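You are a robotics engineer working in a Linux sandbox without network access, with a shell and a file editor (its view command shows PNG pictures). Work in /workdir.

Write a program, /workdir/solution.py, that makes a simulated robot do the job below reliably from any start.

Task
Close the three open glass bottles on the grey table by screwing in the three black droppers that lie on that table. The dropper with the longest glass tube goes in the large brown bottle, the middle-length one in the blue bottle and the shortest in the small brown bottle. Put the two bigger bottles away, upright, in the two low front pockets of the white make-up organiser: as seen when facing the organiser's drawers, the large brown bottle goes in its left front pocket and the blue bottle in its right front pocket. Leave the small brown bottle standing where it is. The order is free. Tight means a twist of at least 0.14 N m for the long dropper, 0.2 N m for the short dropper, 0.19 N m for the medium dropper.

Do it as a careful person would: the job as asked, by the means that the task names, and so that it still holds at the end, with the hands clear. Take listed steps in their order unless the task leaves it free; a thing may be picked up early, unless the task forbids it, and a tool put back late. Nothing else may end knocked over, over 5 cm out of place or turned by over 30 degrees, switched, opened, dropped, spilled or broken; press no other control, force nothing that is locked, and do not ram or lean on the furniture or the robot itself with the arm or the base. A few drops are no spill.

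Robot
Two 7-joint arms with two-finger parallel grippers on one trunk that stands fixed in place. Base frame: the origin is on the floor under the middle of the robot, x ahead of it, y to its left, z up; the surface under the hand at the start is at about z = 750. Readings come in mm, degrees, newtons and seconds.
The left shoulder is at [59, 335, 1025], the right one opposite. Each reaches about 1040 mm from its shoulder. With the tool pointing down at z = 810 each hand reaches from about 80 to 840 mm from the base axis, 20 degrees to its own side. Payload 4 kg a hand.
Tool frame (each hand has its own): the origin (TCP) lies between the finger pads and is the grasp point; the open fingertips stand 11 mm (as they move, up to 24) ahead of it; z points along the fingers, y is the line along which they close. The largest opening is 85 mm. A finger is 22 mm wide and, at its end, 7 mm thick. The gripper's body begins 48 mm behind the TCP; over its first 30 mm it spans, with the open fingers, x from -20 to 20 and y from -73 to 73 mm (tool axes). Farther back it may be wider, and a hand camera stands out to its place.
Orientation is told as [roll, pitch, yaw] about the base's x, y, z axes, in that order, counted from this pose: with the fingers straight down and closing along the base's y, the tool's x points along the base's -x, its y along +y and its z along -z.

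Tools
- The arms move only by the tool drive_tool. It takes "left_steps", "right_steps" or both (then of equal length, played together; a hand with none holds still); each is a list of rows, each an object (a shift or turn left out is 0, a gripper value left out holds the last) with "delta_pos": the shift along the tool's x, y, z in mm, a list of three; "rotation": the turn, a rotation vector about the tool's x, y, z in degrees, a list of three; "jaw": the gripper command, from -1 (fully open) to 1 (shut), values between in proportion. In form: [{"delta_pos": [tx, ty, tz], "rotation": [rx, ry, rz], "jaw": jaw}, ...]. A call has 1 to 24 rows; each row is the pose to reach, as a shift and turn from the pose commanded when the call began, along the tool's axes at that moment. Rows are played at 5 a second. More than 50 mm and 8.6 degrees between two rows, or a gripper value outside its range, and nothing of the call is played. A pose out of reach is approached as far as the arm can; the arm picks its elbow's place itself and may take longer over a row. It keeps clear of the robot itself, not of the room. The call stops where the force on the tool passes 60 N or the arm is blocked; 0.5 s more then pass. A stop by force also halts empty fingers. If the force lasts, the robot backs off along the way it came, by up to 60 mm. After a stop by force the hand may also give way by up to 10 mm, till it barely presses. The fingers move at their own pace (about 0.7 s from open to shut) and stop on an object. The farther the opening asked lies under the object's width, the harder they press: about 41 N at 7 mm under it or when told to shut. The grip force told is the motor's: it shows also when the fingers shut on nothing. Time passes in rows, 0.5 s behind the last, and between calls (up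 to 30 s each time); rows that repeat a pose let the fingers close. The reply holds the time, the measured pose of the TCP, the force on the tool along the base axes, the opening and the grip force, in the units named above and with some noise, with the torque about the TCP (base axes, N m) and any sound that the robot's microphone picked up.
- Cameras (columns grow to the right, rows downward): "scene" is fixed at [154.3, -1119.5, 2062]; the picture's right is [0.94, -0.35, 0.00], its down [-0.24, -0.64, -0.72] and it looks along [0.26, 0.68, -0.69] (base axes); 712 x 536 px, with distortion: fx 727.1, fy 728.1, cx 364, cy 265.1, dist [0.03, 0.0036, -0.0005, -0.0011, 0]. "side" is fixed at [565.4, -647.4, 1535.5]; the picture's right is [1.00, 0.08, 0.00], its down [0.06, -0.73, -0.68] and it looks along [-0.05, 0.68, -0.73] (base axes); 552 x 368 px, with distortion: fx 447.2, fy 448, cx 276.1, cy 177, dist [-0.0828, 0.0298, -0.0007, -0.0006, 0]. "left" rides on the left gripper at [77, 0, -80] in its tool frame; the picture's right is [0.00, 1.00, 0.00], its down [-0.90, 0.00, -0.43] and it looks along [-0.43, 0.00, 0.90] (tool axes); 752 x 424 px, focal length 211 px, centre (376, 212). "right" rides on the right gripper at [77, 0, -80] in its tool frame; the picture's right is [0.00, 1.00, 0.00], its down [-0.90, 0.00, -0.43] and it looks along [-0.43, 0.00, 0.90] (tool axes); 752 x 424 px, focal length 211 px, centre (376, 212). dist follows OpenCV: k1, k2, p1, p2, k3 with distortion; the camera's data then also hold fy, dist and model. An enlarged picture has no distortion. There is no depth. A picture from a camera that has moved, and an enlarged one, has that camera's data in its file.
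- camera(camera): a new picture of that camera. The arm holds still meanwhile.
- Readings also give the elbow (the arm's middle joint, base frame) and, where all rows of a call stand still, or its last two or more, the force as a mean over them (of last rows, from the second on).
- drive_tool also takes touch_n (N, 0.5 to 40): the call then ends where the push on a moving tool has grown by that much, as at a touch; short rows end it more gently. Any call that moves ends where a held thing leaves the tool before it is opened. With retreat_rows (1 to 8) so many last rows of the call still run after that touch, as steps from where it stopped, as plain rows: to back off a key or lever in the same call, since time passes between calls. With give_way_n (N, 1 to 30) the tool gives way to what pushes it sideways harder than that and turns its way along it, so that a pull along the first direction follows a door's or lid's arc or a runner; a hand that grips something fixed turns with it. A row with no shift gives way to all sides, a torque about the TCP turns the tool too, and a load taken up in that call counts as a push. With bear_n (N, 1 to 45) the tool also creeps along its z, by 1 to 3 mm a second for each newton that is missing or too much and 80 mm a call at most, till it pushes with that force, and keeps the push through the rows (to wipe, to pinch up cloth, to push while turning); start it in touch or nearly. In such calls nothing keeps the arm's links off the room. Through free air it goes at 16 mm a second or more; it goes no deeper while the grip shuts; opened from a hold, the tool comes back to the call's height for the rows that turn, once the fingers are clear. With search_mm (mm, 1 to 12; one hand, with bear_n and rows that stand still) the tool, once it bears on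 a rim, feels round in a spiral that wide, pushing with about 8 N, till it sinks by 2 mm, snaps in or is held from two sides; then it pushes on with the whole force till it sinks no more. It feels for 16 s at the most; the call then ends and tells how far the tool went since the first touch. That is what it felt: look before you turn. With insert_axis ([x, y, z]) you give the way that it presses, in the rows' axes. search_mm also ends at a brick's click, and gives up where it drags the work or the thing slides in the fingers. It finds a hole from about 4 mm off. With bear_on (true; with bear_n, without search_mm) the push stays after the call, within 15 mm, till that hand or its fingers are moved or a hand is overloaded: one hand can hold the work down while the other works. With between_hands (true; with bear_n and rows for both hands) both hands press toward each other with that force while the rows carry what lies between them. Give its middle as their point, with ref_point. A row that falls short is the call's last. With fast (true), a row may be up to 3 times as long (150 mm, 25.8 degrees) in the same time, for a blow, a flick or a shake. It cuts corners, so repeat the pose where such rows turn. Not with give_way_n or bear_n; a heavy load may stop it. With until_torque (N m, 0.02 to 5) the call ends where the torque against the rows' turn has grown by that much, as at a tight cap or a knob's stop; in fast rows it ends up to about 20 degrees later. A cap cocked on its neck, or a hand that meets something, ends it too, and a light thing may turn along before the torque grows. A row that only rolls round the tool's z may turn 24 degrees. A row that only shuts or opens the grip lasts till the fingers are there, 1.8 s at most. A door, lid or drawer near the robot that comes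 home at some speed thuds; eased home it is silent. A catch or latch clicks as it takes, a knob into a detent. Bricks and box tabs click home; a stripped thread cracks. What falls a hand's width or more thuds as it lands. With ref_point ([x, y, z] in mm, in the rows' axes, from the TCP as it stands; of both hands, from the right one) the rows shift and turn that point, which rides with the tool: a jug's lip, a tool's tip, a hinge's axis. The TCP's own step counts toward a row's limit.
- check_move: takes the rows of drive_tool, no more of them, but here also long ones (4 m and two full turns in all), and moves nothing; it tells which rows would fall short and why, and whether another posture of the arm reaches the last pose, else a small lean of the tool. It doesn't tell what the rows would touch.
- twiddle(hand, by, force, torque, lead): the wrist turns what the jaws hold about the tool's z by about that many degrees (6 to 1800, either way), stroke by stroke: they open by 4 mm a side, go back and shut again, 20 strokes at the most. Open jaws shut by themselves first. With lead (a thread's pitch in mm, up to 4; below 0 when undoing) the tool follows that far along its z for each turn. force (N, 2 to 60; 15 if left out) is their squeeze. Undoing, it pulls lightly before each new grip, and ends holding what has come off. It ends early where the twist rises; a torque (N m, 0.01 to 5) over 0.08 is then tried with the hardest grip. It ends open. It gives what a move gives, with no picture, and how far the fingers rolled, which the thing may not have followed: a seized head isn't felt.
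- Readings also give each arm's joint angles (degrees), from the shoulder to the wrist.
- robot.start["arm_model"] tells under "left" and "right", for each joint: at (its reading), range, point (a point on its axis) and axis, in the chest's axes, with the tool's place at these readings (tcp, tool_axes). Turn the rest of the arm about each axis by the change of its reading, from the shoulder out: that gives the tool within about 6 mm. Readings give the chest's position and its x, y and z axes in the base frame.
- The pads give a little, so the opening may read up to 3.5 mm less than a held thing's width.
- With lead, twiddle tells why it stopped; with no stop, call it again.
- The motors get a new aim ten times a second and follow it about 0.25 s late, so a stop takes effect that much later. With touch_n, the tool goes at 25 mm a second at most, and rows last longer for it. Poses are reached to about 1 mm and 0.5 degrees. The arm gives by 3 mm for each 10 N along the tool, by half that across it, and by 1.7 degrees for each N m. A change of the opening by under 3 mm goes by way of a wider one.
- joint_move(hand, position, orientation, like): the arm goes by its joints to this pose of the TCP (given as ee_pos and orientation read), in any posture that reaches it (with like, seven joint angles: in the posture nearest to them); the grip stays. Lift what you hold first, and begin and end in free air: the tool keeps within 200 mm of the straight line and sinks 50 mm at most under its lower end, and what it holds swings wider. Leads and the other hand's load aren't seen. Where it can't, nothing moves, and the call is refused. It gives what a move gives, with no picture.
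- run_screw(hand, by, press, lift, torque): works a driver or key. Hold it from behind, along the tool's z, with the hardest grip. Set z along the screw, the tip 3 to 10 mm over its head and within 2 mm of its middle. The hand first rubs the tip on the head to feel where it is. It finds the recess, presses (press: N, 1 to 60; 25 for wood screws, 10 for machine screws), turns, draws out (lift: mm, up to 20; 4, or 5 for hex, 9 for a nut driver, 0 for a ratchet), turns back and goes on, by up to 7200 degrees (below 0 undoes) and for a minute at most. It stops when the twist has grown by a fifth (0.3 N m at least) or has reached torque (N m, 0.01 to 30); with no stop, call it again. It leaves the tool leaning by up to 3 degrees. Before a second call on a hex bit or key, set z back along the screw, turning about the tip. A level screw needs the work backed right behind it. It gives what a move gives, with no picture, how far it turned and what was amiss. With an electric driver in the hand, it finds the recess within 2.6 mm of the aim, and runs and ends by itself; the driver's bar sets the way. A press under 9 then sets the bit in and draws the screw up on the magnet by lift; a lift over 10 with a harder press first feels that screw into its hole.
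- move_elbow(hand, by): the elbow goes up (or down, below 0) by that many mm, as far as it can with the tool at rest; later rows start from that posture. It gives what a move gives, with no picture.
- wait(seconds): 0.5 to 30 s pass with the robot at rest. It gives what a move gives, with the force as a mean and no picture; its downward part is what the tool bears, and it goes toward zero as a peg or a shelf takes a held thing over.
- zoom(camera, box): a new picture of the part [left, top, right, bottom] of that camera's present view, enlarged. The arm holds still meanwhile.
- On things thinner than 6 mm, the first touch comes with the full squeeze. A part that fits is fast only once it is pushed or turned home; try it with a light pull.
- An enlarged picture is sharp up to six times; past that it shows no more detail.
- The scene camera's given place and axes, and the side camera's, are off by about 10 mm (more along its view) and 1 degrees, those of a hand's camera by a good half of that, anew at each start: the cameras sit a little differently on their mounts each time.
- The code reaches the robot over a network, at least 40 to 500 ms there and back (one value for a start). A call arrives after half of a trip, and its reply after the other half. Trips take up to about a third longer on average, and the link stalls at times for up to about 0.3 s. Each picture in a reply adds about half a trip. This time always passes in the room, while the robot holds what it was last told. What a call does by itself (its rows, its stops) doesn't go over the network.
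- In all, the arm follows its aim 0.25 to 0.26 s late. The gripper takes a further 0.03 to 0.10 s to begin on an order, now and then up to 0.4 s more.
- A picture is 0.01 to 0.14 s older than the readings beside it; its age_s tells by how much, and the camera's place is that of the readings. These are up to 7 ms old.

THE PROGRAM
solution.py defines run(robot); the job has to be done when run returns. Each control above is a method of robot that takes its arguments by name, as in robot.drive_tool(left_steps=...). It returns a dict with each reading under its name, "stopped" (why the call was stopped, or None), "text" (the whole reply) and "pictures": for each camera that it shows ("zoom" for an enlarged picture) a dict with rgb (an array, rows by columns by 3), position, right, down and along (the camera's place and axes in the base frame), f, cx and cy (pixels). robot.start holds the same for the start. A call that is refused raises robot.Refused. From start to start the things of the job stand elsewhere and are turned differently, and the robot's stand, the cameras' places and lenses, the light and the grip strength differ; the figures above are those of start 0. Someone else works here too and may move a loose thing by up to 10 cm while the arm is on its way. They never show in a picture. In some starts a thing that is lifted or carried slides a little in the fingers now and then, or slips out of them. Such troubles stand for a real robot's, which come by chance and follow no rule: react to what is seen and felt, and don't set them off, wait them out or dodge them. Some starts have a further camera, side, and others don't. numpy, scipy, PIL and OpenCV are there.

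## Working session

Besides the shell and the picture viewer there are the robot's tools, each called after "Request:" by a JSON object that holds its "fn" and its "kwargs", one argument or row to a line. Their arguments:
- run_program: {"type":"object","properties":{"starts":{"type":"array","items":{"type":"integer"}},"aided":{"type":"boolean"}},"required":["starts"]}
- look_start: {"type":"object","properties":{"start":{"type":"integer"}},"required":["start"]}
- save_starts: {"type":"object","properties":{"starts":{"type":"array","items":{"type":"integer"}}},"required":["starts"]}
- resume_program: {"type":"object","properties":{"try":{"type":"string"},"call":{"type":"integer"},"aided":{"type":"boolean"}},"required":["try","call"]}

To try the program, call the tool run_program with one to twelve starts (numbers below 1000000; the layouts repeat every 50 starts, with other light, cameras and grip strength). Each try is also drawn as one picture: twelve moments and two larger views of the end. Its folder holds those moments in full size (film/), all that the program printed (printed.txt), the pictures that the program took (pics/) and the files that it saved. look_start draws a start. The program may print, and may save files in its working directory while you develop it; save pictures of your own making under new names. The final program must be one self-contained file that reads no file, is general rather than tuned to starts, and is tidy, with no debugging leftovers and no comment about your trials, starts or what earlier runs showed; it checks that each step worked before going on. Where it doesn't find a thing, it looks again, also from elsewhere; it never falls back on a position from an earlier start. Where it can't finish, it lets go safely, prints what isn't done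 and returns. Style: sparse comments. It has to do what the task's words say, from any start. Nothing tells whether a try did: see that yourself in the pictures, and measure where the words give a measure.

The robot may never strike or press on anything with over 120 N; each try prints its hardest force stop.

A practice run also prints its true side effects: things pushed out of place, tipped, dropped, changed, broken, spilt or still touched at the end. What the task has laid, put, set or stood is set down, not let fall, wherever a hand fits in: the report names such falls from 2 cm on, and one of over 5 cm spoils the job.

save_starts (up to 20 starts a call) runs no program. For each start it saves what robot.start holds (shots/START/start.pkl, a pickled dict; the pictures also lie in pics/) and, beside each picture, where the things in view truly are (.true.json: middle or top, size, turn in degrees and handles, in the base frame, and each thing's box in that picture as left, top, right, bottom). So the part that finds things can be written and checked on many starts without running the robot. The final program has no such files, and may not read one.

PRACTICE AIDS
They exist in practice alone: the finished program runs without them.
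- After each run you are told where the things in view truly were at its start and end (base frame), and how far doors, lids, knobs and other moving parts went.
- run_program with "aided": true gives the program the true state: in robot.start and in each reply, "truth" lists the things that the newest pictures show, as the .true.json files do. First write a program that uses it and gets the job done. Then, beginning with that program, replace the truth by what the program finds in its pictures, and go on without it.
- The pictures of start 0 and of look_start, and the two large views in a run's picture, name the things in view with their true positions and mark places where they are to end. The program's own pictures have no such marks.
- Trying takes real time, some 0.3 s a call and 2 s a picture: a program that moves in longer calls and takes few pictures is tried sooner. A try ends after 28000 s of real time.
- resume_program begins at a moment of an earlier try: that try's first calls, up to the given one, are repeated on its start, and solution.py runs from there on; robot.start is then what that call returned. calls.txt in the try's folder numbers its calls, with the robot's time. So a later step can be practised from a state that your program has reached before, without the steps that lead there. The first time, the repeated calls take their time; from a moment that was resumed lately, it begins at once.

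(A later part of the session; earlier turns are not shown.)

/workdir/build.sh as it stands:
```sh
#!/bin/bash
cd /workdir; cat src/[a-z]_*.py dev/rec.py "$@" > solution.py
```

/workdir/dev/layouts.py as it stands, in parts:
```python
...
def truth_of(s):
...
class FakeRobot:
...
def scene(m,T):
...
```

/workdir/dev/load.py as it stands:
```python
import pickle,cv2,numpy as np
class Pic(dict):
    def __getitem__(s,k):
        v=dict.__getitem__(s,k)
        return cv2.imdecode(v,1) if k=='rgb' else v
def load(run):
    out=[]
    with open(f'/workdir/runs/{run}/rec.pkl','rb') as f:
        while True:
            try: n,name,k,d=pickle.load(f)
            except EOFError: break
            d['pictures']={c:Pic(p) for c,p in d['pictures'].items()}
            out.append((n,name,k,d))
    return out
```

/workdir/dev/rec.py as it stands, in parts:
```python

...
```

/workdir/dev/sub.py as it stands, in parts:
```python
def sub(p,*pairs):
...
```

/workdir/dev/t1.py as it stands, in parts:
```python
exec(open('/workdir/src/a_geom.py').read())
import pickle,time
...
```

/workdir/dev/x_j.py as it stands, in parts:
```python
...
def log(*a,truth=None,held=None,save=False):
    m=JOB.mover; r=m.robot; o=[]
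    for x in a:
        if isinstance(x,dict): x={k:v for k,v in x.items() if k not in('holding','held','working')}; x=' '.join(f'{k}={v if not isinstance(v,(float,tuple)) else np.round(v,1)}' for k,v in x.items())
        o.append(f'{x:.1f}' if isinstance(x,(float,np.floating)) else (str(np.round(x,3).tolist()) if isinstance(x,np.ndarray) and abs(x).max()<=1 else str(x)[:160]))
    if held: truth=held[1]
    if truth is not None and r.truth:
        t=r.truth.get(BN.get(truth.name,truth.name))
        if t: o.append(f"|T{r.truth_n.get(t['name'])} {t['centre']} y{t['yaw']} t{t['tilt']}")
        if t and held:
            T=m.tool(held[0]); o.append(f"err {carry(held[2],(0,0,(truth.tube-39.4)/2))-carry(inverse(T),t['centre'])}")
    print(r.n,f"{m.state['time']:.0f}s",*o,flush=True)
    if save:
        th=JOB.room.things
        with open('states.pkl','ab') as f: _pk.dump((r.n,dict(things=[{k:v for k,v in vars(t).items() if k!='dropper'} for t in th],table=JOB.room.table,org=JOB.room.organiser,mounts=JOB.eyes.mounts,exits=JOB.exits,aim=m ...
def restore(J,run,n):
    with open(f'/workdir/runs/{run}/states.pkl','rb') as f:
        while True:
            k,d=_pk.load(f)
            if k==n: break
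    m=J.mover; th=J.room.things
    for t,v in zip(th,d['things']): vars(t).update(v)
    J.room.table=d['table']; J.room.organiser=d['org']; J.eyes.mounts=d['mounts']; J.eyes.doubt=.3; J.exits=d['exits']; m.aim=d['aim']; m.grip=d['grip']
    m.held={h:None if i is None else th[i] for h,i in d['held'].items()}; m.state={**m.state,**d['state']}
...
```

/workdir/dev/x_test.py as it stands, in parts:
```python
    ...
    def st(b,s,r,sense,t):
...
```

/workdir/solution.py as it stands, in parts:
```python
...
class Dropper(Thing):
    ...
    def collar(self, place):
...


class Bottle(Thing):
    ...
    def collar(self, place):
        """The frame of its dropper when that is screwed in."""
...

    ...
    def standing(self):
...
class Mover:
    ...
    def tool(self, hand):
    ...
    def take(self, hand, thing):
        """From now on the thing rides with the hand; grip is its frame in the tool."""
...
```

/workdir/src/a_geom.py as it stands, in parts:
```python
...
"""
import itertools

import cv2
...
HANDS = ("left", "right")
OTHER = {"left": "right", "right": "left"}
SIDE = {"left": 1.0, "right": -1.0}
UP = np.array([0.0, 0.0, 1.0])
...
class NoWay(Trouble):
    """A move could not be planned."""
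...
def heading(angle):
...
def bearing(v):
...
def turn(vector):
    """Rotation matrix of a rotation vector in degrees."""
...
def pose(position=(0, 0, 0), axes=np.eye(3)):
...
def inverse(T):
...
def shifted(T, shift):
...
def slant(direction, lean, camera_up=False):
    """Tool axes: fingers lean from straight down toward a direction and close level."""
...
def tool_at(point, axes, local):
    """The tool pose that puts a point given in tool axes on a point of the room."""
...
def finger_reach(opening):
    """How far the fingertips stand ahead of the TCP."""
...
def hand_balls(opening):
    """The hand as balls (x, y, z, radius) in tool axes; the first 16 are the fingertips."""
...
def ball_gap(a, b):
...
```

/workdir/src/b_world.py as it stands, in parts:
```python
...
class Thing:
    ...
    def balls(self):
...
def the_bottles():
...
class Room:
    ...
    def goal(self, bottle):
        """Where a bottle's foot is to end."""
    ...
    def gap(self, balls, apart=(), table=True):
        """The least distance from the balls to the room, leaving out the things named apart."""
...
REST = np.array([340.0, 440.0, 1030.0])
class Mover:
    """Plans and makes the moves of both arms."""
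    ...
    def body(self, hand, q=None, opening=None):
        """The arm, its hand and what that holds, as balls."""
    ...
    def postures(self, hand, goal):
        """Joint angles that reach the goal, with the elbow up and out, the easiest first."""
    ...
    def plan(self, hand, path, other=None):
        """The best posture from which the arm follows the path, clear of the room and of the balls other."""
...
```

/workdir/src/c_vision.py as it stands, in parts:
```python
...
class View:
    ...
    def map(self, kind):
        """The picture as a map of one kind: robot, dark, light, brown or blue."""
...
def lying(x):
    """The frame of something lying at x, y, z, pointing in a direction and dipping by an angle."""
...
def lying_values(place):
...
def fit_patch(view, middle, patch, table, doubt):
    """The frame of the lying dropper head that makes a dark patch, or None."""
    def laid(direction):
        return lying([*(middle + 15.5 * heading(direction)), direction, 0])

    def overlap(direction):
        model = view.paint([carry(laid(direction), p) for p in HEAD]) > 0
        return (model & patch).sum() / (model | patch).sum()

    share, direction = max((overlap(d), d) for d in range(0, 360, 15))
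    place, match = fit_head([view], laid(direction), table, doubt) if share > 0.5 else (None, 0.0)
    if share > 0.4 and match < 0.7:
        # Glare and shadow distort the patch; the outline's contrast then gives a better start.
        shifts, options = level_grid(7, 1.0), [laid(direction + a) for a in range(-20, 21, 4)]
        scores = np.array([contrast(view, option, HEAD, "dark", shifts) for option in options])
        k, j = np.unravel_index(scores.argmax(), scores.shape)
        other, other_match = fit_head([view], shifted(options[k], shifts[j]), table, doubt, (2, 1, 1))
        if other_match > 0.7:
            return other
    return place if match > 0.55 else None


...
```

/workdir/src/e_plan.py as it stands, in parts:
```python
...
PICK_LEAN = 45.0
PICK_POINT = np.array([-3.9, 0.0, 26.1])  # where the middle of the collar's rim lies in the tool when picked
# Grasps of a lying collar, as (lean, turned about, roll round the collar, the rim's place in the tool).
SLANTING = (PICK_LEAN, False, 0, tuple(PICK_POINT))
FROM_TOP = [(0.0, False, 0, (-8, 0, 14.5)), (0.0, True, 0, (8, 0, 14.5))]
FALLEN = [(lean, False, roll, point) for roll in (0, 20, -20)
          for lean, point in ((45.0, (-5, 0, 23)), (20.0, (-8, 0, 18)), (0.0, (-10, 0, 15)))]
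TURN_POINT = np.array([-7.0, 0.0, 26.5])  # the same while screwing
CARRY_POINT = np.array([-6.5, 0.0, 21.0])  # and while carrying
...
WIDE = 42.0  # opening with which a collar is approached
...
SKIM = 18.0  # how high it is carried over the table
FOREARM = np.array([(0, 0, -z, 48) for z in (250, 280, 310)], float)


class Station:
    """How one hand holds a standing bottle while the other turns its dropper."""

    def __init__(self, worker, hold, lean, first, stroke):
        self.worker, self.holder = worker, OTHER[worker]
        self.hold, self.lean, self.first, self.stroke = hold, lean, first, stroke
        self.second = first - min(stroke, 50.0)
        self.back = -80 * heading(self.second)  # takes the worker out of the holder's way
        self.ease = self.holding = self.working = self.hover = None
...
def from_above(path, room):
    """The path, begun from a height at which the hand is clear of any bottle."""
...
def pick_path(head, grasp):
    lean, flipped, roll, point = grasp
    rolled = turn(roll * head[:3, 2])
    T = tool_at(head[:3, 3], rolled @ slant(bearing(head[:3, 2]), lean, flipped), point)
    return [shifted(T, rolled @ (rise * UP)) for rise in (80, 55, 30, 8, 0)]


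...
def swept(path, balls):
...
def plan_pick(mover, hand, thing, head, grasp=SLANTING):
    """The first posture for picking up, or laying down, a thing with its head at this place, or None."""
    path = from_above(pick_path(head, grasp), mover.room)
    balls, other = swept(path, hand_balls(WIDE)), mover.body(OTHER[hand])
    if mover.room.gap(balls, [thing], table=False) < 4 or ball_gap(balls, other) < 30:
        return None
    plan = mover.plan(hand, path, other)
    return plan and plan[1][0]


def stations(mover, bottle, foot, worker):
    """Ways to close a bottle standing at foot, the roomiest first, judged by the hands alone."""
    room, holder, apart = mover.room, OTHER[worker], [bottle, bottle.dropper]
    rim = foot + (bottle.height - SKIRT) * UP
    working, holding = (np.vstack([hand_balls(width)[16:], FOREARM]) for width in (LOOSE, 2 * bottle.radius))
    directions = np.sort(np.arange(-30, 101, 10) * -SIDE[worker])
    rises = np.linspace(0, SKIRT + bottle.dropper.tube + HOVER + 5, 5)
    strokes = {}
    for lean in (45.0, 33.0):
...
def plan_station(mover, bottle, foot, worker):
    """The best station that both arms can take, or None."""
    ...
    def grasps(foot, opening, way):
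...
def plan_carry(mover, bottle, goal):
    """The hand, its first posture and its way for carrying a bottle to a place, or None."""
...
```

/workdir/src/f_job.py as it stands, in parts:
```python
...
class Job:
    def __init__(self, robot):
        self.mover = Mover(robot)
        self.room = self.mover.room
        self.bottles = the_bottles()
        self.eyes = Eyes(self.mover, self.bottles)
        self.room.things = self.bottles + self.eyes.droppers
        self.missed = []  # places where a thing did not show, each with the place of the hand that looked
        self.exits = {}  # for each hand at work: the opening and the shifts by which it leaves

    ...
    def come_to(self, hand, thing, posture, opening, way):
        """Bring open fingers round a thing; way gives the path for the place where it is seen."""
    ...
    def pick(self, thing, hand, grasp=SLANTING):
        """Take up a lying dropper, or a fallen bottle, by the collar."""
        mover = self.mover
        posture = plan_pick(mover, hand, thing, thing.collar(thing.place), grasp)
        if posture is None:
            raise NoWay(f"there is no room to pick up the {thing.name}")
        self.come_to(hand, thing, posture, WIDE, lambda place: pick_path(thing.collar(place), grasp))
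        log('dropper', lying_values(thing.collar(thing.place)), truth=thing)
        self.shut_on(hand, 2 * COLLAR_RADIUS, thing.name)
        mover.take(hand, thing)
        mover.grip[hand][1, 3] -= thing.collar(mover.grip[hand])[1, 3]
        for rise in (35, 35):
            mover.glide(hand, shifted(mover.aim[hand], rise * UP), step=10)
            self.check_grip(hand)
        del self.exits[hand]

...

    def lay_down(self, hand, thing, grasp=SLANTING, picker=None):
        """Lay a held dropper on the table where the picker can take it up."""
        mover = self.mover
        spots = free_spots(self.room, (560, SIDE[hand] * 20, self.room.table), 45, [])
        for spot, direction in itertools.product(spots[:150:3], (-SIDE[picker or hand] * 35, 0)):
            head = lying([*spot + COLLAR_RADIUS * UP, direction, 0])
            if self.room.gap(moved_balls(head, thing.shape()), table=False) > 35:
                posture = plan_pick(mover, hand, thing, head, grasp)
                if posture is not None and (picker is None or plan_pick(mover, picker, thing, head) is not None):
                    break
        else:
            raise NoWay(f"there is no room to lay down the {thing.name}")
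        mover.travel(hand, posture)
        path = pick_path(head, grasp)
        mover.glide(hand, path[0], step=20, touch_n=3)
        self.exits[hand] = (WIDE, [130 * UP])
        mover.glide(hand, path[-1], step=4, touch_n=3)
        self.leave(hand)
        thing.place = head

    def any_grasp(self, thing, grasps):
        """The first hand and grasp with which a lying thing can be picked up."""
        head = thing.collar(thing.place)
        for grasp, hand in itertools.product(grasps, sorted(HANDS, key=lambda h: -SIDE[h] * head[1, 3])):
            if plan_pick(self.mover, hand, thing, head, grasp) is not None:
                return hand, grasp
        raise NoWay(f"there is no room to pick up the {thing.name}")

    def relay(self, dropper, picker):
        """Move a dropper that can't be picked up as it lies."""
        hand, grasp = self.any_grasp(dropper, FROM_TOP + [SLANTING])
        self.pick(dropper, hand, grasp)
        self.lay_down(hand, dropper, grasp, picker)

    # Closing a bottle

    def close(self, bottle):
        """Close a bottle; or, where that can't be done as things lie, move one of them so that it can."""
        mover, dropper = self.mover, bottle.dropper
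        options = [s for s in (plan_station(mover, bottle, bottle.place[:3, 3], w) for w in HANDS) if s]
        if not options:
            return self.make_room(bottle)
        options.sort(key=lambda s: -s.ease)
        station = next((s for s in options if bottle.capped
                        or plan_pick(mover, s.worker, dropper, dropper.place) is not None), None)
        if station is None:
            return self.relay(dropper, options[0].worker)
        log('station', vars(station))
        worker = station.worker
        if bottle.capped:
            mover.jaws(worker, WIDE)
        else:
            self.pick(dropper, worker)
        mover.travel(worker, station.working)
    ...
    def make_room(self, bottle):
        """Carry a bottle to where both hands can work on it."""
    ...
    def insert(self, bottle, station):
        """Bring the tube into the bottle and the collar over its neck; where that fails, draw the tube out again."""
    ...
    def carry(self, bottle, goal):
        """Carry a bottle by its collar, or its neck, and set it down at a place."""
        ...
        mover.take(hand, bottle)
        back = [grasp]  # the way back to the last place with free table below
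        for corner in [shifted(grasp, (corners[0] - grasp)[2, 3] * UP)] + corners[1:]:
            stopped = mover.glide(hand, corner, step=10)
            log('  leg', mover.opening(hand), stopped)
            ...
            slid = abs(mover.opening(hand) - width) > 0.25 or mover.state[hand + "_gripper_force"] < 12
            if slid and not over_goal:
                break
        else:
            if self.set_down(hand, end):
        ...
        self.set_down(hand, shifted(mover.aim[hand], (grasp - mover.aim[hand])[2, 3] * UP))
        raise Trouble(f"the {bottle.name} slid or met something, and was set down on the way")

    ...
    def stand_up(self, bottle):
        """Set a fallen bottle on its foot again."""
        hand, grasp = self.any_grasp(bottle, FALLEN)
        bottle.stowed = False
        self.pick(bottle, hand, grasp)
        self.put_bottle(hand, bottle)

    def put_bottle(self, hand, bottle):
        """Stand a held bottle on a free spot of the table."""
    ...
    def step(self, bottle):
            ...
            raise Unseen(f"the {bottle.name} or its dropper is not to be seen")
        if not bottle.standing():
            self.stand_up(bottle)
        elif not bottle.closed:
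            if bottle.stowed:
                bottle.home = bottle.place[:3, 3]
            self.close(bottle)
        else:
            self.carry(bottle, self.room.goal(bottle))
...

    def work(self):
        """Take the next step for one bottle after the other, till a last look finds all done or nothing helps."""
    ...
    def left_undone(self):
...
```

```bash
cd /workdir && cat > dev/t32.py <<'EOF'
exec(open('/workdir/dev/env.py').read()); exec(open('/workdir/dev/layouts.py').read())
def setup(s):
    m=Mover(FakeRobot(s)); B=scene(m,truth_of(s))
    for h in HANDS:
        g=pose(REST*(1,SIDE[h],1),slant(SIDE[h]*50,0)); q=m.postures(h,g)[0]; m.state={**m.state,h+'_joint angles':q,h+'_width':10}
    return m,B
if __name__=='__main__':
  m,B=setup(42)
  for b in B[:2]: b.capped=True; b.dropper.place=None; b.place=pose(m.room.goal(b))
  d=B[2].dropper; print(lying_values(d.place),B[2].place[:3,3],m.room.organiser[:3,3])
  for g in [SLANTING]+FROM_TOP+[(l,f,r,p) for l,_,r,p in FALLEN for f in (False,True)]:
    for W in (42,34):
        path=from_above(pick_path(d.place,g),m.room); hb=hand_balls(W); balls=swept(path,hb)
        gaps=[m.room.gap(b[None],[d],table=False) for b in balls]; k=int(np.argmin(gaps))
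        print(g,W,round(min(gaps),1),hb[k%len(hb)],k//len(hb),len(path),[m.plan(h,path,m.body(OTHER[h])) is not None for h in HANDS] if W==42 else '')
  print([ (w,plan_station(m,B[2],B[2].place[:3,3],w) is not None) for w in HANDS])
EOF
python dev/t32.py
```

```text
[ 583.64  -36.35  760.5  -105.     -0.  ] [643. -29. 750.] [747.  -81.5 750. ]
(45.0, False, 0, (np.float64(-3.9), np.float64(0.0), np.float64(26.1))) 42 -4.8 [ -8.    43.   -27.38  11.  ] 5 6 [True, False]
(45.0, False, 0, (np.float64(-3.9), np.float64(0.0), np.float64(26.1))) 34 -2.2 [ -8.    39.   -26.38  11.  ] 5 6 
(0.0, False, 0, (-8, 0, 14.5)) 42 -8.1 [  8.    43.   -27.38  11.  ] 6 7 [True, True]
(0.0, False, 0, (-8, 0, 14.5)) 34 -4.7 [  8.    39.   -26.38  11.  ] 6 7 
(0.0, True, 0, (8, 0, 14.5)) 42 -8.1 [ -8.   -43.   -27.38  11.  ] 6 7 [True, True]
(0.0, True, 0, (8, 0, 14.5)) 34 -4.7 [ -8.   -39.   -26.38  11.  ] 6 7 
(45.0, False, 0, (-5, 0, 23)) 42 -5.9 [ -8.    43.   -27.38  11.  ] 6 7 [True, False]
(45.0, False, 0, (-5, 0, 23)) 34 -3.0 [ -8.    39.   -26.38  11.  ] 6 7 
(45.0, True, 0, (-5, 0, 23)) 42 -8.0 [  8.   -43.   -27.38  11.  ] 5 6 [True, False]
(45.0, True, 0, (-5, 0, 23)) 34 -4.8 [  8.   -39.   -26.38  11.  ] 5 6 
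(20.0, False, 0, (-8, 0, 18)) 42 -7.7 [ -8.    43.   -27.38  11.  ] 6 7 [True, True]
(20.0, False, 0, (-8, 0, 18)) 34 -4.2 [ -8.    39.   -26.38  11.  ] 6 7 
(20.0, True, 0, (-8, 0, 18)) 42 -7.7 [ -8.   -43.   -27.38  11.  ] 5 6 [True, True]
(20.0, True, 0, (-8, 0, 18)) 34 -4.2 [ -8.   -39.   -26.38  11.  ] 5 6 
(0.0, False, 0, (-10, 0, 15)) 42 -8.7 [  8.    43.   -27.38  11.  ] 6 7 [True, True]
(0.0, False, 0, (-10, 0, 15)) 34 -5.2 [  8.    39.   -26.38  11.  ] 6 7 
(0.0, True, 0, (-10, 0, 15)) 42 5.2 [ -8.   -43.   -27.38  11.  ] 6 7 [True, True]
(0.0, True, 0, (-10, 0, 15)) 34 7.1 [ -8.   -39.   -26.38  11.  ] 6 7 
(45.0, False, 20, (-5, 0, 23)) 42 9.7 [ -8.    43.   -27.38  11.  ] 6 7 [True, False]
(45.0, False, 20, (-5, 0, 23)) 34 12.0 [ -8.    39.   -26.38  11.  ] 6 7 
(45.0, True, 20, (-5, 0, 23)) 42 9.0 [ -8.   -43.   -27.38  11.  ] 6 7 [True, False]
(45.0, True, 20, (-5, 0, 23)) 34 11.3 [ -8.   -39.   -26.38  11.  ] 6 7 
(20.0, False, 20, (-8, 0, 18)) 42 8.5 [  8.    43.   -27.38  11.  ] 6 7 [True, True]
(20.0, False, 20, (-8, 0, 18)) 34 10.8 [  8.    39.   -26.38  11.  ] 6 7 
(20.0, True, 20, (-8, 0, 18)) 42 12.0 [ -8.   -43.   -27.38  11.  ] 6 7 [True, True]
(20.0, True, 20, (-8, 0, 18)) 34 14.1 [ -8.   -39.   -26.38  11.  ] 6 7 
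(0.0, False, 20, (-10, 0, 15)) 42 10.7 [ 5.   27.   16.62  6.5 ] 6 7 [True, True]
(0.0, False, 20, (-10, 0, 15)) 34 13.5 [  8.    39.   -26.38  11.  ] 6 7 
(0.0, True, 20, (-10, 0, 15)) 42 19.1 [ -8.   -43.   -27.38  11.  ] 6 7 [True, True]
(0.0, True, 20, (-10, 0, 15)) 34 20.8 [ -8.   -39.   -26.38  11.  ] 6 7 
(45.0, False, -20, (-5, 0, 23)) 42 -13.0 [ -8.    43.   -27.38  11.  ] 6 7 [True, False]
(45.0, False, -20, (-5, 0, 23)) 34 -12.9 [ -8.    39.   -26.38  11.  ] 5 7 
(45.0, True, -20, (-5, 0, 23)) 42 -19.9 [  8.   -43.   -27.38  11.  ] 6 7 [True, False]
(45.0, True, -20, (-5, 0, 23)) 34 -18.7 [  8.   -39.   -26.38  11.  ] 6 7 
(20.0, False, -20, (-8, 0, 18)) 42 -17.3 [ -8.    43.   -27.38  11.  ] 6 7 [False, False]
(20.0, False, -20, (-8, 0, 18)) 34 -15.9 [ -8.    45.14 -41.64  11.  ] 6 7 
(20.0, True, -20, (-8, 0, 18)) 42 -17.3 [ -8.   -43.   -27.38  11.  ] 6 7 [False, False]
(20.0, True, -20, (-8, 0, 18)) 34 -15.9 [ -8.   -45.14 -41.64  11.  ] 6 7 
(0.0, False, -20, (-10, 0, 15)) 42 -19.8 [  8.    43.   -27.38  11.  ] 6 7 [False, False]
(0.0, False, -20, (-10, 0, 15)) 34 -17.9 [  8.    39.   -26.38  11.  ] 6 7 
(0.0, True, -20, (-10, 0, 15)) 42 0.2 [ -8.   -43.   -27.38  11.  ] 6 7 [False, True]
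(0.0, True, -20, (-10, 0, 15)) 34 0.6 [ -8.   -39.   -26.38  11.  ] 6 7 
[('left', True), ('right', True)]
```

```bash
cd /workdir && cat > dev/t33.py <<'EOF'
exec(open('/workdir/dev/env.py').read())
B=the_bottles(); head=lying([0,0,11,0,0])
def G(lean,roll,along,w,flip,op):
    depth=9 if roll==0 else 3.5
    return (lean,flip,roll,((along if flip else -along),0,finger_reach(w)-depth)),op
fam={'old':[(SLANTING,42)]+[(g,42) for g in FROM_TOP]}
fam['collar narrow']=[G(0,0,8,22,f,33) for f in(0,1)]
fam['collar roll']=[G(0,r,8,22,f,33) for f in(0,1) for r in(16,-16)]
fam['bulb']=[G(0,0,32,12,f,23) for f in(0,1)]
fam['bulb roll']=[G(0,r,32,12,f,23) for f in(0,1) for r in(19,-19)]
class R: table=0
sw={k:[swept(from_above(pick_path(head,g),R),hand_balls(op)) for g,op in v] for k,v in fam.items()}
xs=np.arange(-110,111,5); ys=np.arange(0,101,5)
for b in B[::2]:
    print(b.name); d=b.dropper; d.place=head
    for y in ys[::-1]:
        row=''
        for x in xs:
            b.place=pose((x,y,0)); bb=b.balls()
            if ball_gap(bb,d.balls())<0: row+=' '; continue
            ok=[max(ball_gap(s,bb) for s in v)>=4 for v in sw.values()]
            row+=('.nrbB'[ok.index(True)] if any(ok) else '#')
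        print(f'{y:3d}',row)
for k,v in fam.items():
    for g,op in v[:1]:
        T=pick_path(head,g)[-1]; w=22 if 'bulb' not in k else 12
        print(k,[round(carry(T,[(x,s*(o/2+7),finger_reach(o)) for x in(-11,11) for s in(-1,1)])[:,2].min(),1) for o in(op,w)])
EOF
python dev/t33.py
```

```text
large brown bottle
100 .............................................
 95 .............................................
 90 .............................................
 85 .............................................
 80 ..............rrr............................
 75 .............nrrrrr..........................
 70 .............rrrrrrrr........................
 65 ............rrrrrrrrr........................
 60 ............rrrrBBBBBB.......................
 55 ............rrr####BBBBBB....................
 50 ............rr########BBBb...................
 45 ............r##########BBbb..................
 40 ............############Bbb..................
 35 ............############Bbbb.................
 30 ............######     ##bbb.................
 25 ............r                            ....
 20 ............                              ...
 15 ........r..                                 .
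 10 ........rn                                  .
  5 ........r                                    
  0 ........r                                    
small brown bottle
100 .............................................
 95 .............................................
 90 .............................................
 85 .............................................
 80 .............................................
 75 .............................................
 70 .............................................
 65 ................nn...........................
 60 ...............nrrrr.........................
 55 ...............rrrrr.........................
 50 ..............nrrrrrrrr......................
 45 ..............rrrrrrrrrr.....................
 40 ..............rrrBBBBBBbb....................
 35 ..............rr####BBBbbb...................
 30 ..............rr#####BBbbb...................
 25 ...............##### BBbbb...................
 20 ............... #       bb...................
 15 .............                  ..............
 10 ............                    .............
  5 ...........                      ............
  0 ...........                      ............
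old [np.float64(2.9), np.float64(1.6)]
collar narrow [np.float64(2.8), np.float64(2.0)]
collar roll [np.float64(2.0), np.float64(2.7)]
bulb [np.float64(2.3), np.float64(2.0)]
bulb roll [np.float64(2.0), np.float64(3.5)]
```

```bash
cd /workdir && python - <<'EOF'
import sys; sys.path.insert(0,'dev')
from sub import sub
sub('src/a_geom.py',("import itertools\n","import collections\nimport itertools\n"))
s=open('src/e_plan.py').read()
a=s.index('# Grasps of a lying collar'); b=s.index('TURN_POINT =')
s=s[:a]+s[b:]
s=s.replace('''FOREARM = np.array([(0, 0, -z, 48) for z in (250, 280, 310)], float)
''','''FOREARM = np.array([(0, 0, -z, 48) for z in (250, 280, 310)], float)

# Grasps of a lying collar; roll is round the collar, and point is the rim's place in the tool.
Grasp = collections.namedtuple("Grasp", "lean flipped roll point opening")
SLANTING = Grasp(PICK_LEAN, False, 0, PICK_POINT, WIDE)
FROM_TOP = [Grasp(0.0, flipped, roll, (8 if flipped else -8, 0, depth), opening)
            for roll, depth, opening in ((0, 14.5, WIDE), (0, 14.5, 33), (16, 20.5, 33), (-16, 20.5, 33))
            for flipped in (False, True)]
FALLEN = [Grasp(lean, False, roll, point, WIDE) for roll in (0, 20, -20)
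          for lean, point in ((45.0, (-5, 0, 23)), (20.0, (-8, 0, 18)), (0.0, (-10, 0, 15)))]
''')
open('src/e_plan.py','w').write(s)
sub('src/e_plan.py',
('''    lean, flipped, roll, point = grasp
    rolled = turn(roll * head[:3, 2])
    T = tool_at(head[:3, 3], rolled @ slant(bearing(head[:3, 2]), lean, flipped), point)
''','''    rolled = turn(grasp.roll * head[:3, 2])
    T = tool_at(head[:3, 3], rolled @ slant(bearing(head[:3, 2]), grasp.lean, grasp.flipped), grasp.point)
'''),
("balls, other = swept(path, hand_balls(WIDE)), mover.body(OTHER[hand])","balls, other = swept(path, hand_balls(grasp.opening)), mover.body(OTHER[hand])"),
('''def stations(mover''','''def any_grasp(mover, thing, grasps):
    """The first hand and grasp with which a lying thing can be picked up, or None."""
    head = thing.collar(thing.place)
    for grasp, hand in itertools.product(grasps, sorted(HANDS, key=lambda h: -SIDE[h] * head[1, 3])):
        if plan_pick(mover, hand, thing, head, grasp) is not None:
            return hand, grasp
    return None


def stations(mover'''))
s=open('src/f_job.py').read()
a=s.index('    def any_grasp('); b=s.index('    # Closing a bottle')
s=s[:a]+'''    def relay(self, bottle, picker):
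        """Move a bottle's dropper that can't be picked up as it lies; failing that, the bottle in its way."""
        dropper = bottle.dropper
        way = any_grasp(self.mover, dropper, FROM_TOP + [SLANTING])
        if way is not None:
            self.pick(dropper, *way)
            return self.lay_down(way[0], dropper, picker)
        for other in self.bottles:
            if (other is bottle or not other.pocket) and other.standing() \\
                    and ball_gap(other.balls(), dropper.balls()[:3]) < 35:
                return self.make_room(other)
        raise NoWay(f"there is no room to pick up the {dropper.name}")

'''+s[b:]
open('src/f_job.py','w').write(s)
sub('src/f_job.py',
('''        self.exits = {}  #''','''        self.grasps = {}  # how each hand last picked something up
        self.exits = {}  #'''),
("self.come_to(hand, thing, posture, WIDE, lambda place: pick_path","self.come_to(hand, thing, posture, grasp.opening, lambda place: pick_path"),
('''        mover.take(hand, thing)
''','''        mover.take(hand, thing)
        self.grasps[hand] = grasp
'''),
('''    def lay_down(self, hand, thing, grasp=SLANTING, picker=None):
        """Lay a held dropper on the table where the picker can take it up."""
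        mover = self.mover
''','''    def lay_down(self, hand, thing, picker=None):
        """Lay a held dropper on the table where the picker can take it up."""
        mover, grasp = self.mover, self.grasps[hand]._replace(roll=0)
'''),
("self.exits[hand] = (WIDE, [130 * UP])","self.exits[hand] = (grasp.opening, [130 * UP])"),
("return self.relay(dropper, options[0].worker)","return self.relay(bottle, options[0].worker)"),
('''        hand, grasp = self.any_grasp(bottle, FALLEN)
        bottle.stowed = False
        self.pick(bottle, hand, grasp)
        self.put_bottle(hand, bottle)
''','''        way = any_grasp(self.mover, bottle, FALLEN)
        if way is None:
            raise NoWay(f"there is no room to pick up the {bottle.name}")
        bottle.stowed = False
        self.pick(bottle, *way)
        self.put_bottle(way[0], bottle)
'''),
('''        if not bottle.standing():
            self.stand_up(bottle)
        elif not bottle.closed:
            if bottle.stowed:
                bottle.home = bottle.place[:3, 3]
            self.close(bottle)
''','''        for other in self.bottles:
            if other.stowed and other.standing():
                other.home = other.place[:3, 3]
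        if not bottle.standing():
            self.stand_up(bottle)
        elif not bottle.closed:
            self.close(bottle)
'''))
sub('dev/x_j.py',("exits=JOB.exits,","exits=JOB.exits,grasps={h:tuple(g) for h,g in JOB.grasps.items()},"),("J.exits=d['exits'];","J.exits=d['exits']; J.grasps={h:Grasp(*g) for h,g in d.get('grasps',{}).items()};"))
EOF
python final.py; ./build.sh dev/x_j.py; python -c "import ast;ast.parse(open('solution.py').read())"
```

```text
once: ['_dark', '_brown', '_blue', '_robot', '_light']
attrs never read: set()
long: []
2027 lines
```

Request:
{"fn": "run_program", "kwargs": {
  "starts": [42,92],
  "aided": true
}}

```text
start 42: the program ran to its end; ended at 979 s after 565 calls; force stops 0; side effects: none; picture: runs/035_start42/film.png
truly, at the start (base frame, mm): large dropper bottle middle [647.0, 102.0, 805.0], turned 98.0 degrees; lavender bottle middle [612.0, -151.0, 789.0], turned 160.0 degrees; slim dropper bottle middle [643.0, -29.0, 779.0], turned 7.0 degrees; organiser right front pocket top [794.0, -216.0, 757.0], turned -90.0 degrees; medium dropper middle [529.0, -230.0, 760.0], turned -90.0 degrees; long dropper middle [546.0, 110.0, 758.0], turned -90.0 degrees; short dropper middle [584.0, -35.0, 761.0], turned 165.0 degrees; perfume cap middle [798.0, -65.0, 909.0], turned -82.0 degrees; perfume bottle middle [798.0, -65.0, 861.0], turned -82.0 degrees
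truly, at the end (base frame, mm): large dropper bottle middle [795.0, 56.0, 812.0], turned 98.0 degrees; lavender bottle middle [794.0, -217.0, 796.0], turned 158.0 degrees; slim dropper bottle middle [644.0, -29.0, 779.0], turned 5.0 degrees; organiser right front pocket top [794.0, -216.0, 757.0], turned -90.0 degrees
truly, parts that move: organiser lid turns from 0 (shut) to 67 (open) degrees: -0 at the start, -0 to -0 on the way, -0 at the end; organiser top drawer slides from 0 (shut) to 140 (open) mm: 0 at the start, 0 to 0 on the way, 0 at the end; swivel mirror turns from 0 (shut) to 180 (open) degrees: 124.1 at the start, 124.1 to 124.2 on the way, 124.2 at the end; organiser bottom drawer slides from 0 (shut) to 140 (open) mm: 0 at the start, 0 to 0 on the way, 0 at the end
565 979s END [(True, np.True_), (True, np.True_), (True, True)]

start 92: the program ran to its end; ended at 995 s after 563 calls; force stops 0; side effects: none; picture: runs/035_start92/film.png
truly, at the start (base frame, mm): large dropper bottle middle [647.0, 102.0, 805.0], turned 98.0 degrees; lavender bottle middle [612.0, -151.0, 789.0], turned 160.0 degrees; slim dropper bottle middle [643.0, -29.0, 779.0], turned 7.0 degrees; organiser right front pocket top [794.0, -216.0, 757.0], turned -90.0 degrees; medium dropper middle [529.0, -230.0, 760.0], turned -90.0 degrees; short dropper middle [584.0, -35.0, 761.0], turned 165.0 degrees; perfume cap middle [798.0, -65.0, 909.0], turned -82.0 degrees; long dropper middle [546.0, 110.0, 758.0], turned -90.0 degrees; perfume bottle middle [798.0, -65.0, 861.0], turned -82.0 degrees
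truly, at the end (base frame, mm): large dropper bottle middle [794.0, 56.0, 812.0], turned 98.0 degrees; lavender bottle middle [794.0, -219.0, 796.0], turned 158.0 degrees; slim dropper bottle middle [644.0, -30.0, 779.0], turned 5.0 degrees; organiser right front pocket top [794.0, -216.0, 757.0], turned -90.0 degrees
truly, parts that move: organiser lid turns from 0 (shut) to 67 (open) degrees: -0 at the start, -0 to -0 on the way, -0 at the end; organiser top drawer slides from 0 (shut) to 140 (open) mm: 0 at the start, 0 to 0 on the way, 0 at the end; swivel mirror turns from 0 (shut) to 180 (open) degrees: 124.1 at the start, 124.1 to 124.2 on the way, 124.2 at the end; organiser bottom drawer slides from 0 (shut) to 140 (open) mm: 0 at the start, 0 to 0 on the way, 0 at the end
563 995s END [(True, np.True_), (True, np.True_), (True, True)]
```

```bash
cd /workdir && cp dev/final_v2.py solution.py; for s in 42 92; do grep -v ' near ' runs/035_start$s/log.txt | awk '/step small/{f=1} f' | cut -c1-190 | head -22; echo; done; grep ' step ' runs/035_start42/log.txt
```

```text
393 679s step small brown bottle
409 710s dropper [ 583.8  -35.4  760.6 -105.7    0. ] |T409 [584.0, -35.0, 761.0] y165.0 t90
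417 734s step small brown bottle
418 738s station worker=left holder=right hold=[80. 65. 21.] lean=45.0 first=-40.0 stroke=60.0 second=-90.0 back=[-0. 80. -0.] ease=37.0 hover=[643.5 -28.6 914.1]
434 761s dropper [498.7 -99.6 761.1  -0.3   0.1] |T434 [498.0, -100.0, 761.0] y-90.0 t90
447 784s   spot small brown bottle right [643.  -28.  749.5] 61.5 |T447 [643.0, -29.0, 779.0] y7.0 t0
450 788s   spot small brown bottle right [642.8 -28.3 749.5] 61.8 |T450 [643.0, -29.0, 779.0] y7.0 t0
455 794s   spot small brown bottle right [642.4 -28.  749.5] 41.9 |T455 [643.0, -29.0, 779.0] y6.0 t0
464 807s grip [-5.1  0.5 24.6] [-0.705, 0.013, 0.709] 2.8 |T464 [641.0, -28.0, 860.0] y9.0 t1 err [-0.2  0.3 -0.8]
467 812s tube in 3.2
472 819s collar [-0.2 -0.6 -8. ]
506 881s stroke 441.8 |T506 [643.0, -28.0, 796.0] y-74.0 t0
547 926s twist [23.1 21.  18.8 20.  20.6 23.8 27.6 28.1 30.9] |T547 [644.0, -29.0, 796.0] y-77.0 t0
The small brown bottle is closed with the short dropper, to a twist of 0.31 N m.
561 960s   spot large brown bottle left [796.   56.1 756.5] 57.1 |T561 [795.0, 56.0, 812.0] y98.0 t0
562 960s   spot blue bottle left [ 793.4 -216.7  756.5] 57.8 |T562 [794.0, -217.0, 796.0] y158.0 t0
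563 960s   spot small brown bottle left [644.  -28.4 749.5] 87.8 |T563 [644.0, -29.0, 779.0] y5.0 t0
Done: all three bottles are closed and in their places.
565 979s END [(True, np.True_), (True, np.True_), (True, True)]

423 716s step small brown bottle
441 748s dropper [ 583.4  -35.8  761.  -105.8   -0.7] |T441 [584.0, -35.0, 761.0] y165.0 t90
449 768s step small brown bottle
451 775s station worker=left holder=right hold=[80. 65. 21.] lean=45.0 first=-40.0 stroke=60.0 second=-90.0 back=[-0. 80. -0.] ease=37.0 hover=[642.3 -29.5 914.6]
464 803s dropper [502.8  63.4 761.1 -35.3  -0.1] |T464 [502.0, 64.0, 761.0] y-125.0 t90
474 830s   spot small brown bottle right [642.5 -29.3 750. ] 59.8 |T474 [643.0, -29.0, 779.0] y7.0 t0
477 834s   spot small brown bottle right [642.6 -29.6 750. ] 63.0 |T477 [643.0, -29.0, 779.0] y7.0 t0
483 840s   spot small brown bottle right [642.4 -29.2 750. ] 47.5 |T483 [643.0, -29.0, 779.0] y6.0 t0
492 854s grip [-4.3  0.1 25.7] [-0.709, 0.01, 0.706] 2.3 |T492 [644.0, -29.0, 861.0] y54.0 t0 err [-0.   0.3 -0.6]
494 858s tube in 4.1
497 863s collar [-0.6 -0.2 -8.9]
535 931s stroke 443.4 |T535 [643.0, -29.0, 796.0] y-31.0 t0
545 942s twist [31.7] |T545 [644.0, -30.0, 796.0] y-32.0 t0
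The small brown bottle is closed with the short dropper, to a twist of 0.32 N m.
559 977s   spot large brown bottle left [792.9  55.7 756.7] 64.7 |T559 [794.0, 56.0, 812.0] y98.0 t0
560 977s   spot blue bottle left [ 793.4 -217.9  756.7] 56.2 |T560 [794.0, -219.0, 796.0] y158.0 t0
561 977s   spot small brown bottle left [643.4 -29.6 750. ] 86.2 |T561 [644.0, -30.0, 779.0] y5.0 t0
Done: all three bottles are closed and in their places.
563 995s END [(True, np.True_), (True, np.True_), (True, True)]

91 158s step large brown bottle
208 367s step large brown bottle
237 425s step blue bottle
367 626s step blue bottle
393 679s step small brown bottle
417 734s step small brown bottle
```

```bash
cd /workdir && cat > dev/t34.py <<'EOF'
exec(open('/workdir/dev/t32.py').read().split("if __name__")[0])
from multiprocessing import Pool
import io,contextlib
class Sim(Job):
    def __init__(s,m,B):
        s.mover,s.room,s.bottles=m,m.room,B; s.exits={}; s.grasps={}; s.ev=[]
        m.travel=m.glide=m.jaws=lambda *a,**k:None
    def let_go(s):
        for h,t in s.mover.held.items():
            if t: s.lay_down(h,t)
    def recover(s): s.let_go()
    def leave(s,h): s.mover.held[h]=None
    def pick(s,t,h,g=SLANTING):
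        if plan_pick(s.mover,h,t,t.place,g) is None: raise NoWay('pick')
        if g is not SLANTING: s.ev.append(f'relay {t.name[:4]} r{g.roll}')
        s.grasps[h]=g; s.mover.held[h]=t; s.mover.grip[h]=inverse(pick_path(t.place,g)[-1])@t.place; t.place=None
    def hold(s,b,st): pass
    def insert(s,b,st): b.capped=True; s.mover.held[st.worker]=None
    def screw(s,b,st): return .3
    def make_room(s,b): s.ev.append('room '+b.name[:5]); return Job.make_room(s,b)
    def carry(s,b,goal):
        if plan_carry(s.mover,b,goal) is None: raise NoWay('carry '+b.name)
        b.place=pose(goal)
def one(k):
    r=np.random.default_rng(k); n=int(r.choice(list(range(30))+[42]))
    try: m,B=setup(n)
    except Exception as e: return None
    th=m.room.things
    for _ in range(99):
        t=th[r.integers(6)]; old=t.place; t.place=shifted(old,r.uniform(40,100)*heading(r.uniform(0,360)))
        if m.room.gap(t.balls(),[t],table=False)>5: break
        t.place=old
    lay=[(round(x.place[0,3]),round(x.place[1,3])) for x in th]
    J=Sim(m,B); o=io.StringIO()
    with contextlib.redirect_stdout(o): J.work()
    S=sorted({l[9:] for l in o.getvalue().splitlines() if 'Setback' in l}); U=list(J.left_undone())
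    print(k,'FAIL' if U else 'ok',n,t.name[:9],J.ev[:6],S,(lay,m.room.organiser[:2,3]) if U else '',flush=True)
if __name__=='__main__':
    with Pool(2) as p: p.map(one,[int(a) for a in sys.argv[2:]] if sys.argv[1]=='l' else range(int(sys.argv[1]),int(sys.argv[2])),1)
EOF
(OMP_NUM_THREADS=1 nohup python dev/t34.py 0 200 > dev/t34.log 2>&1 &)
cat > dev/x_r.py <<'EOF'
RESUME=('035_start42',393,'del FROM_TOP[2:]; JOB.work(); JOB.let_go()')
EOF
./build.sh dev/x_j.py dev/x_test.py dev/x_r.py
```

```text
(no output)
```

Request:
{"fn": "resume_program", "kwargs": {
  "try": "035_start42",
  "call": 393,
  "aided": true
}}

```text
start 42: the program ran to its end; ended at 1040 s after 197 calls; force stops 0; side effects: none; picture: runs/036_start42/film.png
truly, at the start (base frame, mm): large dropper bottle middle [647.0, 102.0, 805.0], turned 98.0 degrees; lavender bottle middle [612.0, -151.0, 789.0], turned 160.0 degrees; slim dropper bottle middle [643.0, -29.0, 779.0], turned 7.0 degrees; organiser right front pocket top [794.0, -216.0, 757.0], turned -90.0 degrees; medium dropper middle [529.0, -230.0, 760.0], turned -90.0 degrees; long dropper middle [546.0, 110.0, 758.0], turned -90.0 degrees; short dropper middle [584.0, -35.0, 761.0], turned 165.0 degrees; perfume cap middle [798.0, -65.0, 909.0], turned -82.0 degrees; perfume bottle middle [798.0, -65.0, 861.0], turned -82.0 degrees
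truly, at the end (base frame, mm): large dropper bottle middle [795.0, 55.0, 812.0], turned 98.0 degrees; lavender bottle middle [793.0, -218.0, 796.0], turned 159.0 degrees; slim dropper bottle middle [643.0, -28.0, 779.0], turned 6.0 degrees; organiser right front pocket top [794.0, -216.0, 757.0], turned -90.0 degrees
truly, parts that move: organiser lid turns from 0 (shut) to 67 (open) degrees: -0 at the start, -0 to -0 on the way, -0 at the end; organiser top drawer slides from 0 (shut) to 140 (open) mm: 0 at the start, 0 to 0 on the way, 0 at the end; swivel mirror turns from 0 (shut) to 180 (open) degrees: 124.1 at the start, 124.1 to 124.2 on the way, 124.2 at the end; organiser bottom drawer slides from 0 (shut) to 140 (open) mm: 0 at the start, 0 to 0 on the way, 0 at the end
590 1040s END [(True, np.True_), (True, np.True_), (True, True)]
```

```bash
cd /workdir && cp dev/final_v2.py solution.py; grep -v ' near \|leg\|spot' runs/036_start42/log.txt | cut -c1-150; sleep 400; wc -l dev/t34.log; grep -c ' ok ' dev/t34.log; grep -v "ok .*\[\] \[\]" dev/t34.log | cut -c1-330
```

```text
393 679s step small brown bottle
412 712s down 1.2 True 17.5
416 716s step small brown bottle
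418 732s station worker=left holder=right hold=[80. 70. 27.] lean=45.0 first=-20.0 stroke=60.0 second=-70.0 back=[-27.4  75.2  -0. ] ease=26.4 hover=[
431 759s dropper [ 583.9  -35.6  760.8 -105.6   -0.1] |T431 [584.0, -35.0, 761.0] y165.0 t90
458 805s grip [-5.2  0.1 25.3] [-0.726, 0.014, 0.688] 3.0 |T458 [657.0, 43.0, 862.0] y7.0 t2 err [-1.6  0.2  1. ]
463 813s tube in 3.0
470 820s collar [-0.583, -0.393, -0.076]
477 827s collar [ 0.7  1.  -0.3]
482 834s collar [-0.1 -1.3 -9.4]
520 900s stroke 448.6 |T520 [660.0, 41.0, 796.0] y-75.0 t0
545 927s twist [23.6 22.2 24.9 27.8 32.1] |T545 [660.0, 42.0, 796.0] y-77.0 t0
The small brown bottle is closed with the short dropper, to a twist of 0.32 N m.
551 936s step small brown bottle
574 984s down -0.7 True 20.8
590 1040s END [(True, np.True_), (True, np.True_), (True, True)]
219 dev/t34.log
172
39 ok 42 long drop ['relay shor r16'] [] 
41 ok 20 short dro ['relay shor r0'] [] 
51 ok 11 short dro ['relay shor r0'] [] 
64 ok 15 short dro ['relay shor r0'] [] 
72 ok 29 short dro ['relay shor r0'] [] 
73 ok 25 short dro ['relay shor r0'] [] 
76 ok 17 medium dr ['relay medi r0'] [] 
78 ok 22 small bro ['relay shor r0'] [] 
84 ok 20 medium dr ['relay medi r0'] [] 
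98 ok 10 short dro ['relay shor r16'] [] 
108 ok 0 short dro ['relay shor r0'] [] 
128 ok 22 long drop ['relay long r0'] [] 
136 ok 42 large bro ['relay shor r16'] [] 
153 ok 21 short dro ['relay shor r0'] [] 
156 ok 42 large bro ['relay shor r16'] [] 
179 ok 42 short dro ['room small', 'relay shor r16'] [] 
189 ok 12 small bro ['relay shor r0'] [] 
191 ok 3 short dro ['relay shor r0'] [] 
multiprocessing.pool.RemoteTraceback: 
"""
Traceback (most recent call last):
  File "/workdir/dev/t34.py", line 35, in one
    with contextlib.redirect_stdout(o): J.work()
                                        ~~~~~~^^
  File "/workdir/src/f_job.py", line 448, in work
    self.step(bottle)
    ~~~~~~~~~^^^^^^^^
  File "/workdir/src/f_job.py", line 431, in step
    self.close(bottle)
    ~~~~~~~~~~^^^^^^^^
  File "/workdir/src/f_job.py", line 138, in close
    return self.make_room(bottle)
           ~~~~~~~~~~~~~~^^^^^^^^
  File "/workdir/dev/t34.py", line 20, in make_room
    def make_room(s,b): s.ev.append('room '+b.name[:5]); return Job.make_room(s,b)
                                                                ~~~~~~~~~~~~~^^^^^
  File "/workdir/src/f_job.py", line 168, in make_room
    for spot in free_spots(self.room, bottle.place[:3, 3], 70, [bottle])[:60:6]:
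                ~~~~~~~~~~^^^^^^^^^^^^^^^^^^^^^^^^^^^^^^^^^^^^^^^^^^^^^^
  File "/workdir/src/e_plan.py", line 236, in free_spots
    spots = [carry(room.organiser, (x, y, 0)) for x in range(-290, -69, 20) for y in range(-200, 241, 20)]
             ~~~~~^^^^^^^^^^^^^^^^^^^^^^^^^^^
  File "/workdir/src/a_geom.py", line 84, in carry
    return np.asarray(points, float) @ T[:3, :3].T + T[:3, 3]
                                       ~^^^^^^^^
TypeError: 'NoneType' object is not subscriptable
"""

The above exception was the direct cause of the following exception:

Traceback (most recent call last):
  File "/workdir/dev/t34.py", line 39, in <module>
    with Pool(2) as p: p.map(one,[int(a) for a in sys.argv[2:]] if sys.argv[1]=='l' else range(int(sys.argv[1]),int(sys.argv[2])),1)
                       ~~~~~^^^^^^^^^^^^^^^^^^^^^^^^^^^^^^^^^^^^^^^^^^^^^^^^^^^^^^^^^^^^^^^^^^^^^^^^^^^^^^^^^^^^^^^^^^^^^^^^^^^^^^^^
TypeError: 'NoneType' object is not subscriptable
```

```bash
cd /workdir && grep -c FAIL dev/t34.log; python - <<'EOF'
import sys; sys.path.insert(0,'dev')
from sub import sub
sub('src/c_vision.py',("gives a better start.","gives a better first guess."))
sub('src/f_job.py',
('''        back = [grasp]  # the way back to the last place with free table below
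''','''        back = [grasp]  # the way back to the last place with free table below
        mishap = "met something"
'''),
('''            if slid and not over_goal:
''','''            if slid and not over_goal:
                mishap = "slid in the fingers"
'''),
("{bottle.name} slid or met something, and","{bottle.name} {mishap}, and"))
EOF
python final.py && cp solution.py dev/final_v3.py && md5sum solution.py && diff dev/final_v2.py solution.py | grep -c '^[<>]'
```

```text
0
once: ['_robot', '_blue', '_brown', '_light', '_dark']
attrs never read: set()
long: []
2029 lines
98849139b1c5ff33d6addfdb5dba37c3  solution.py
87
```

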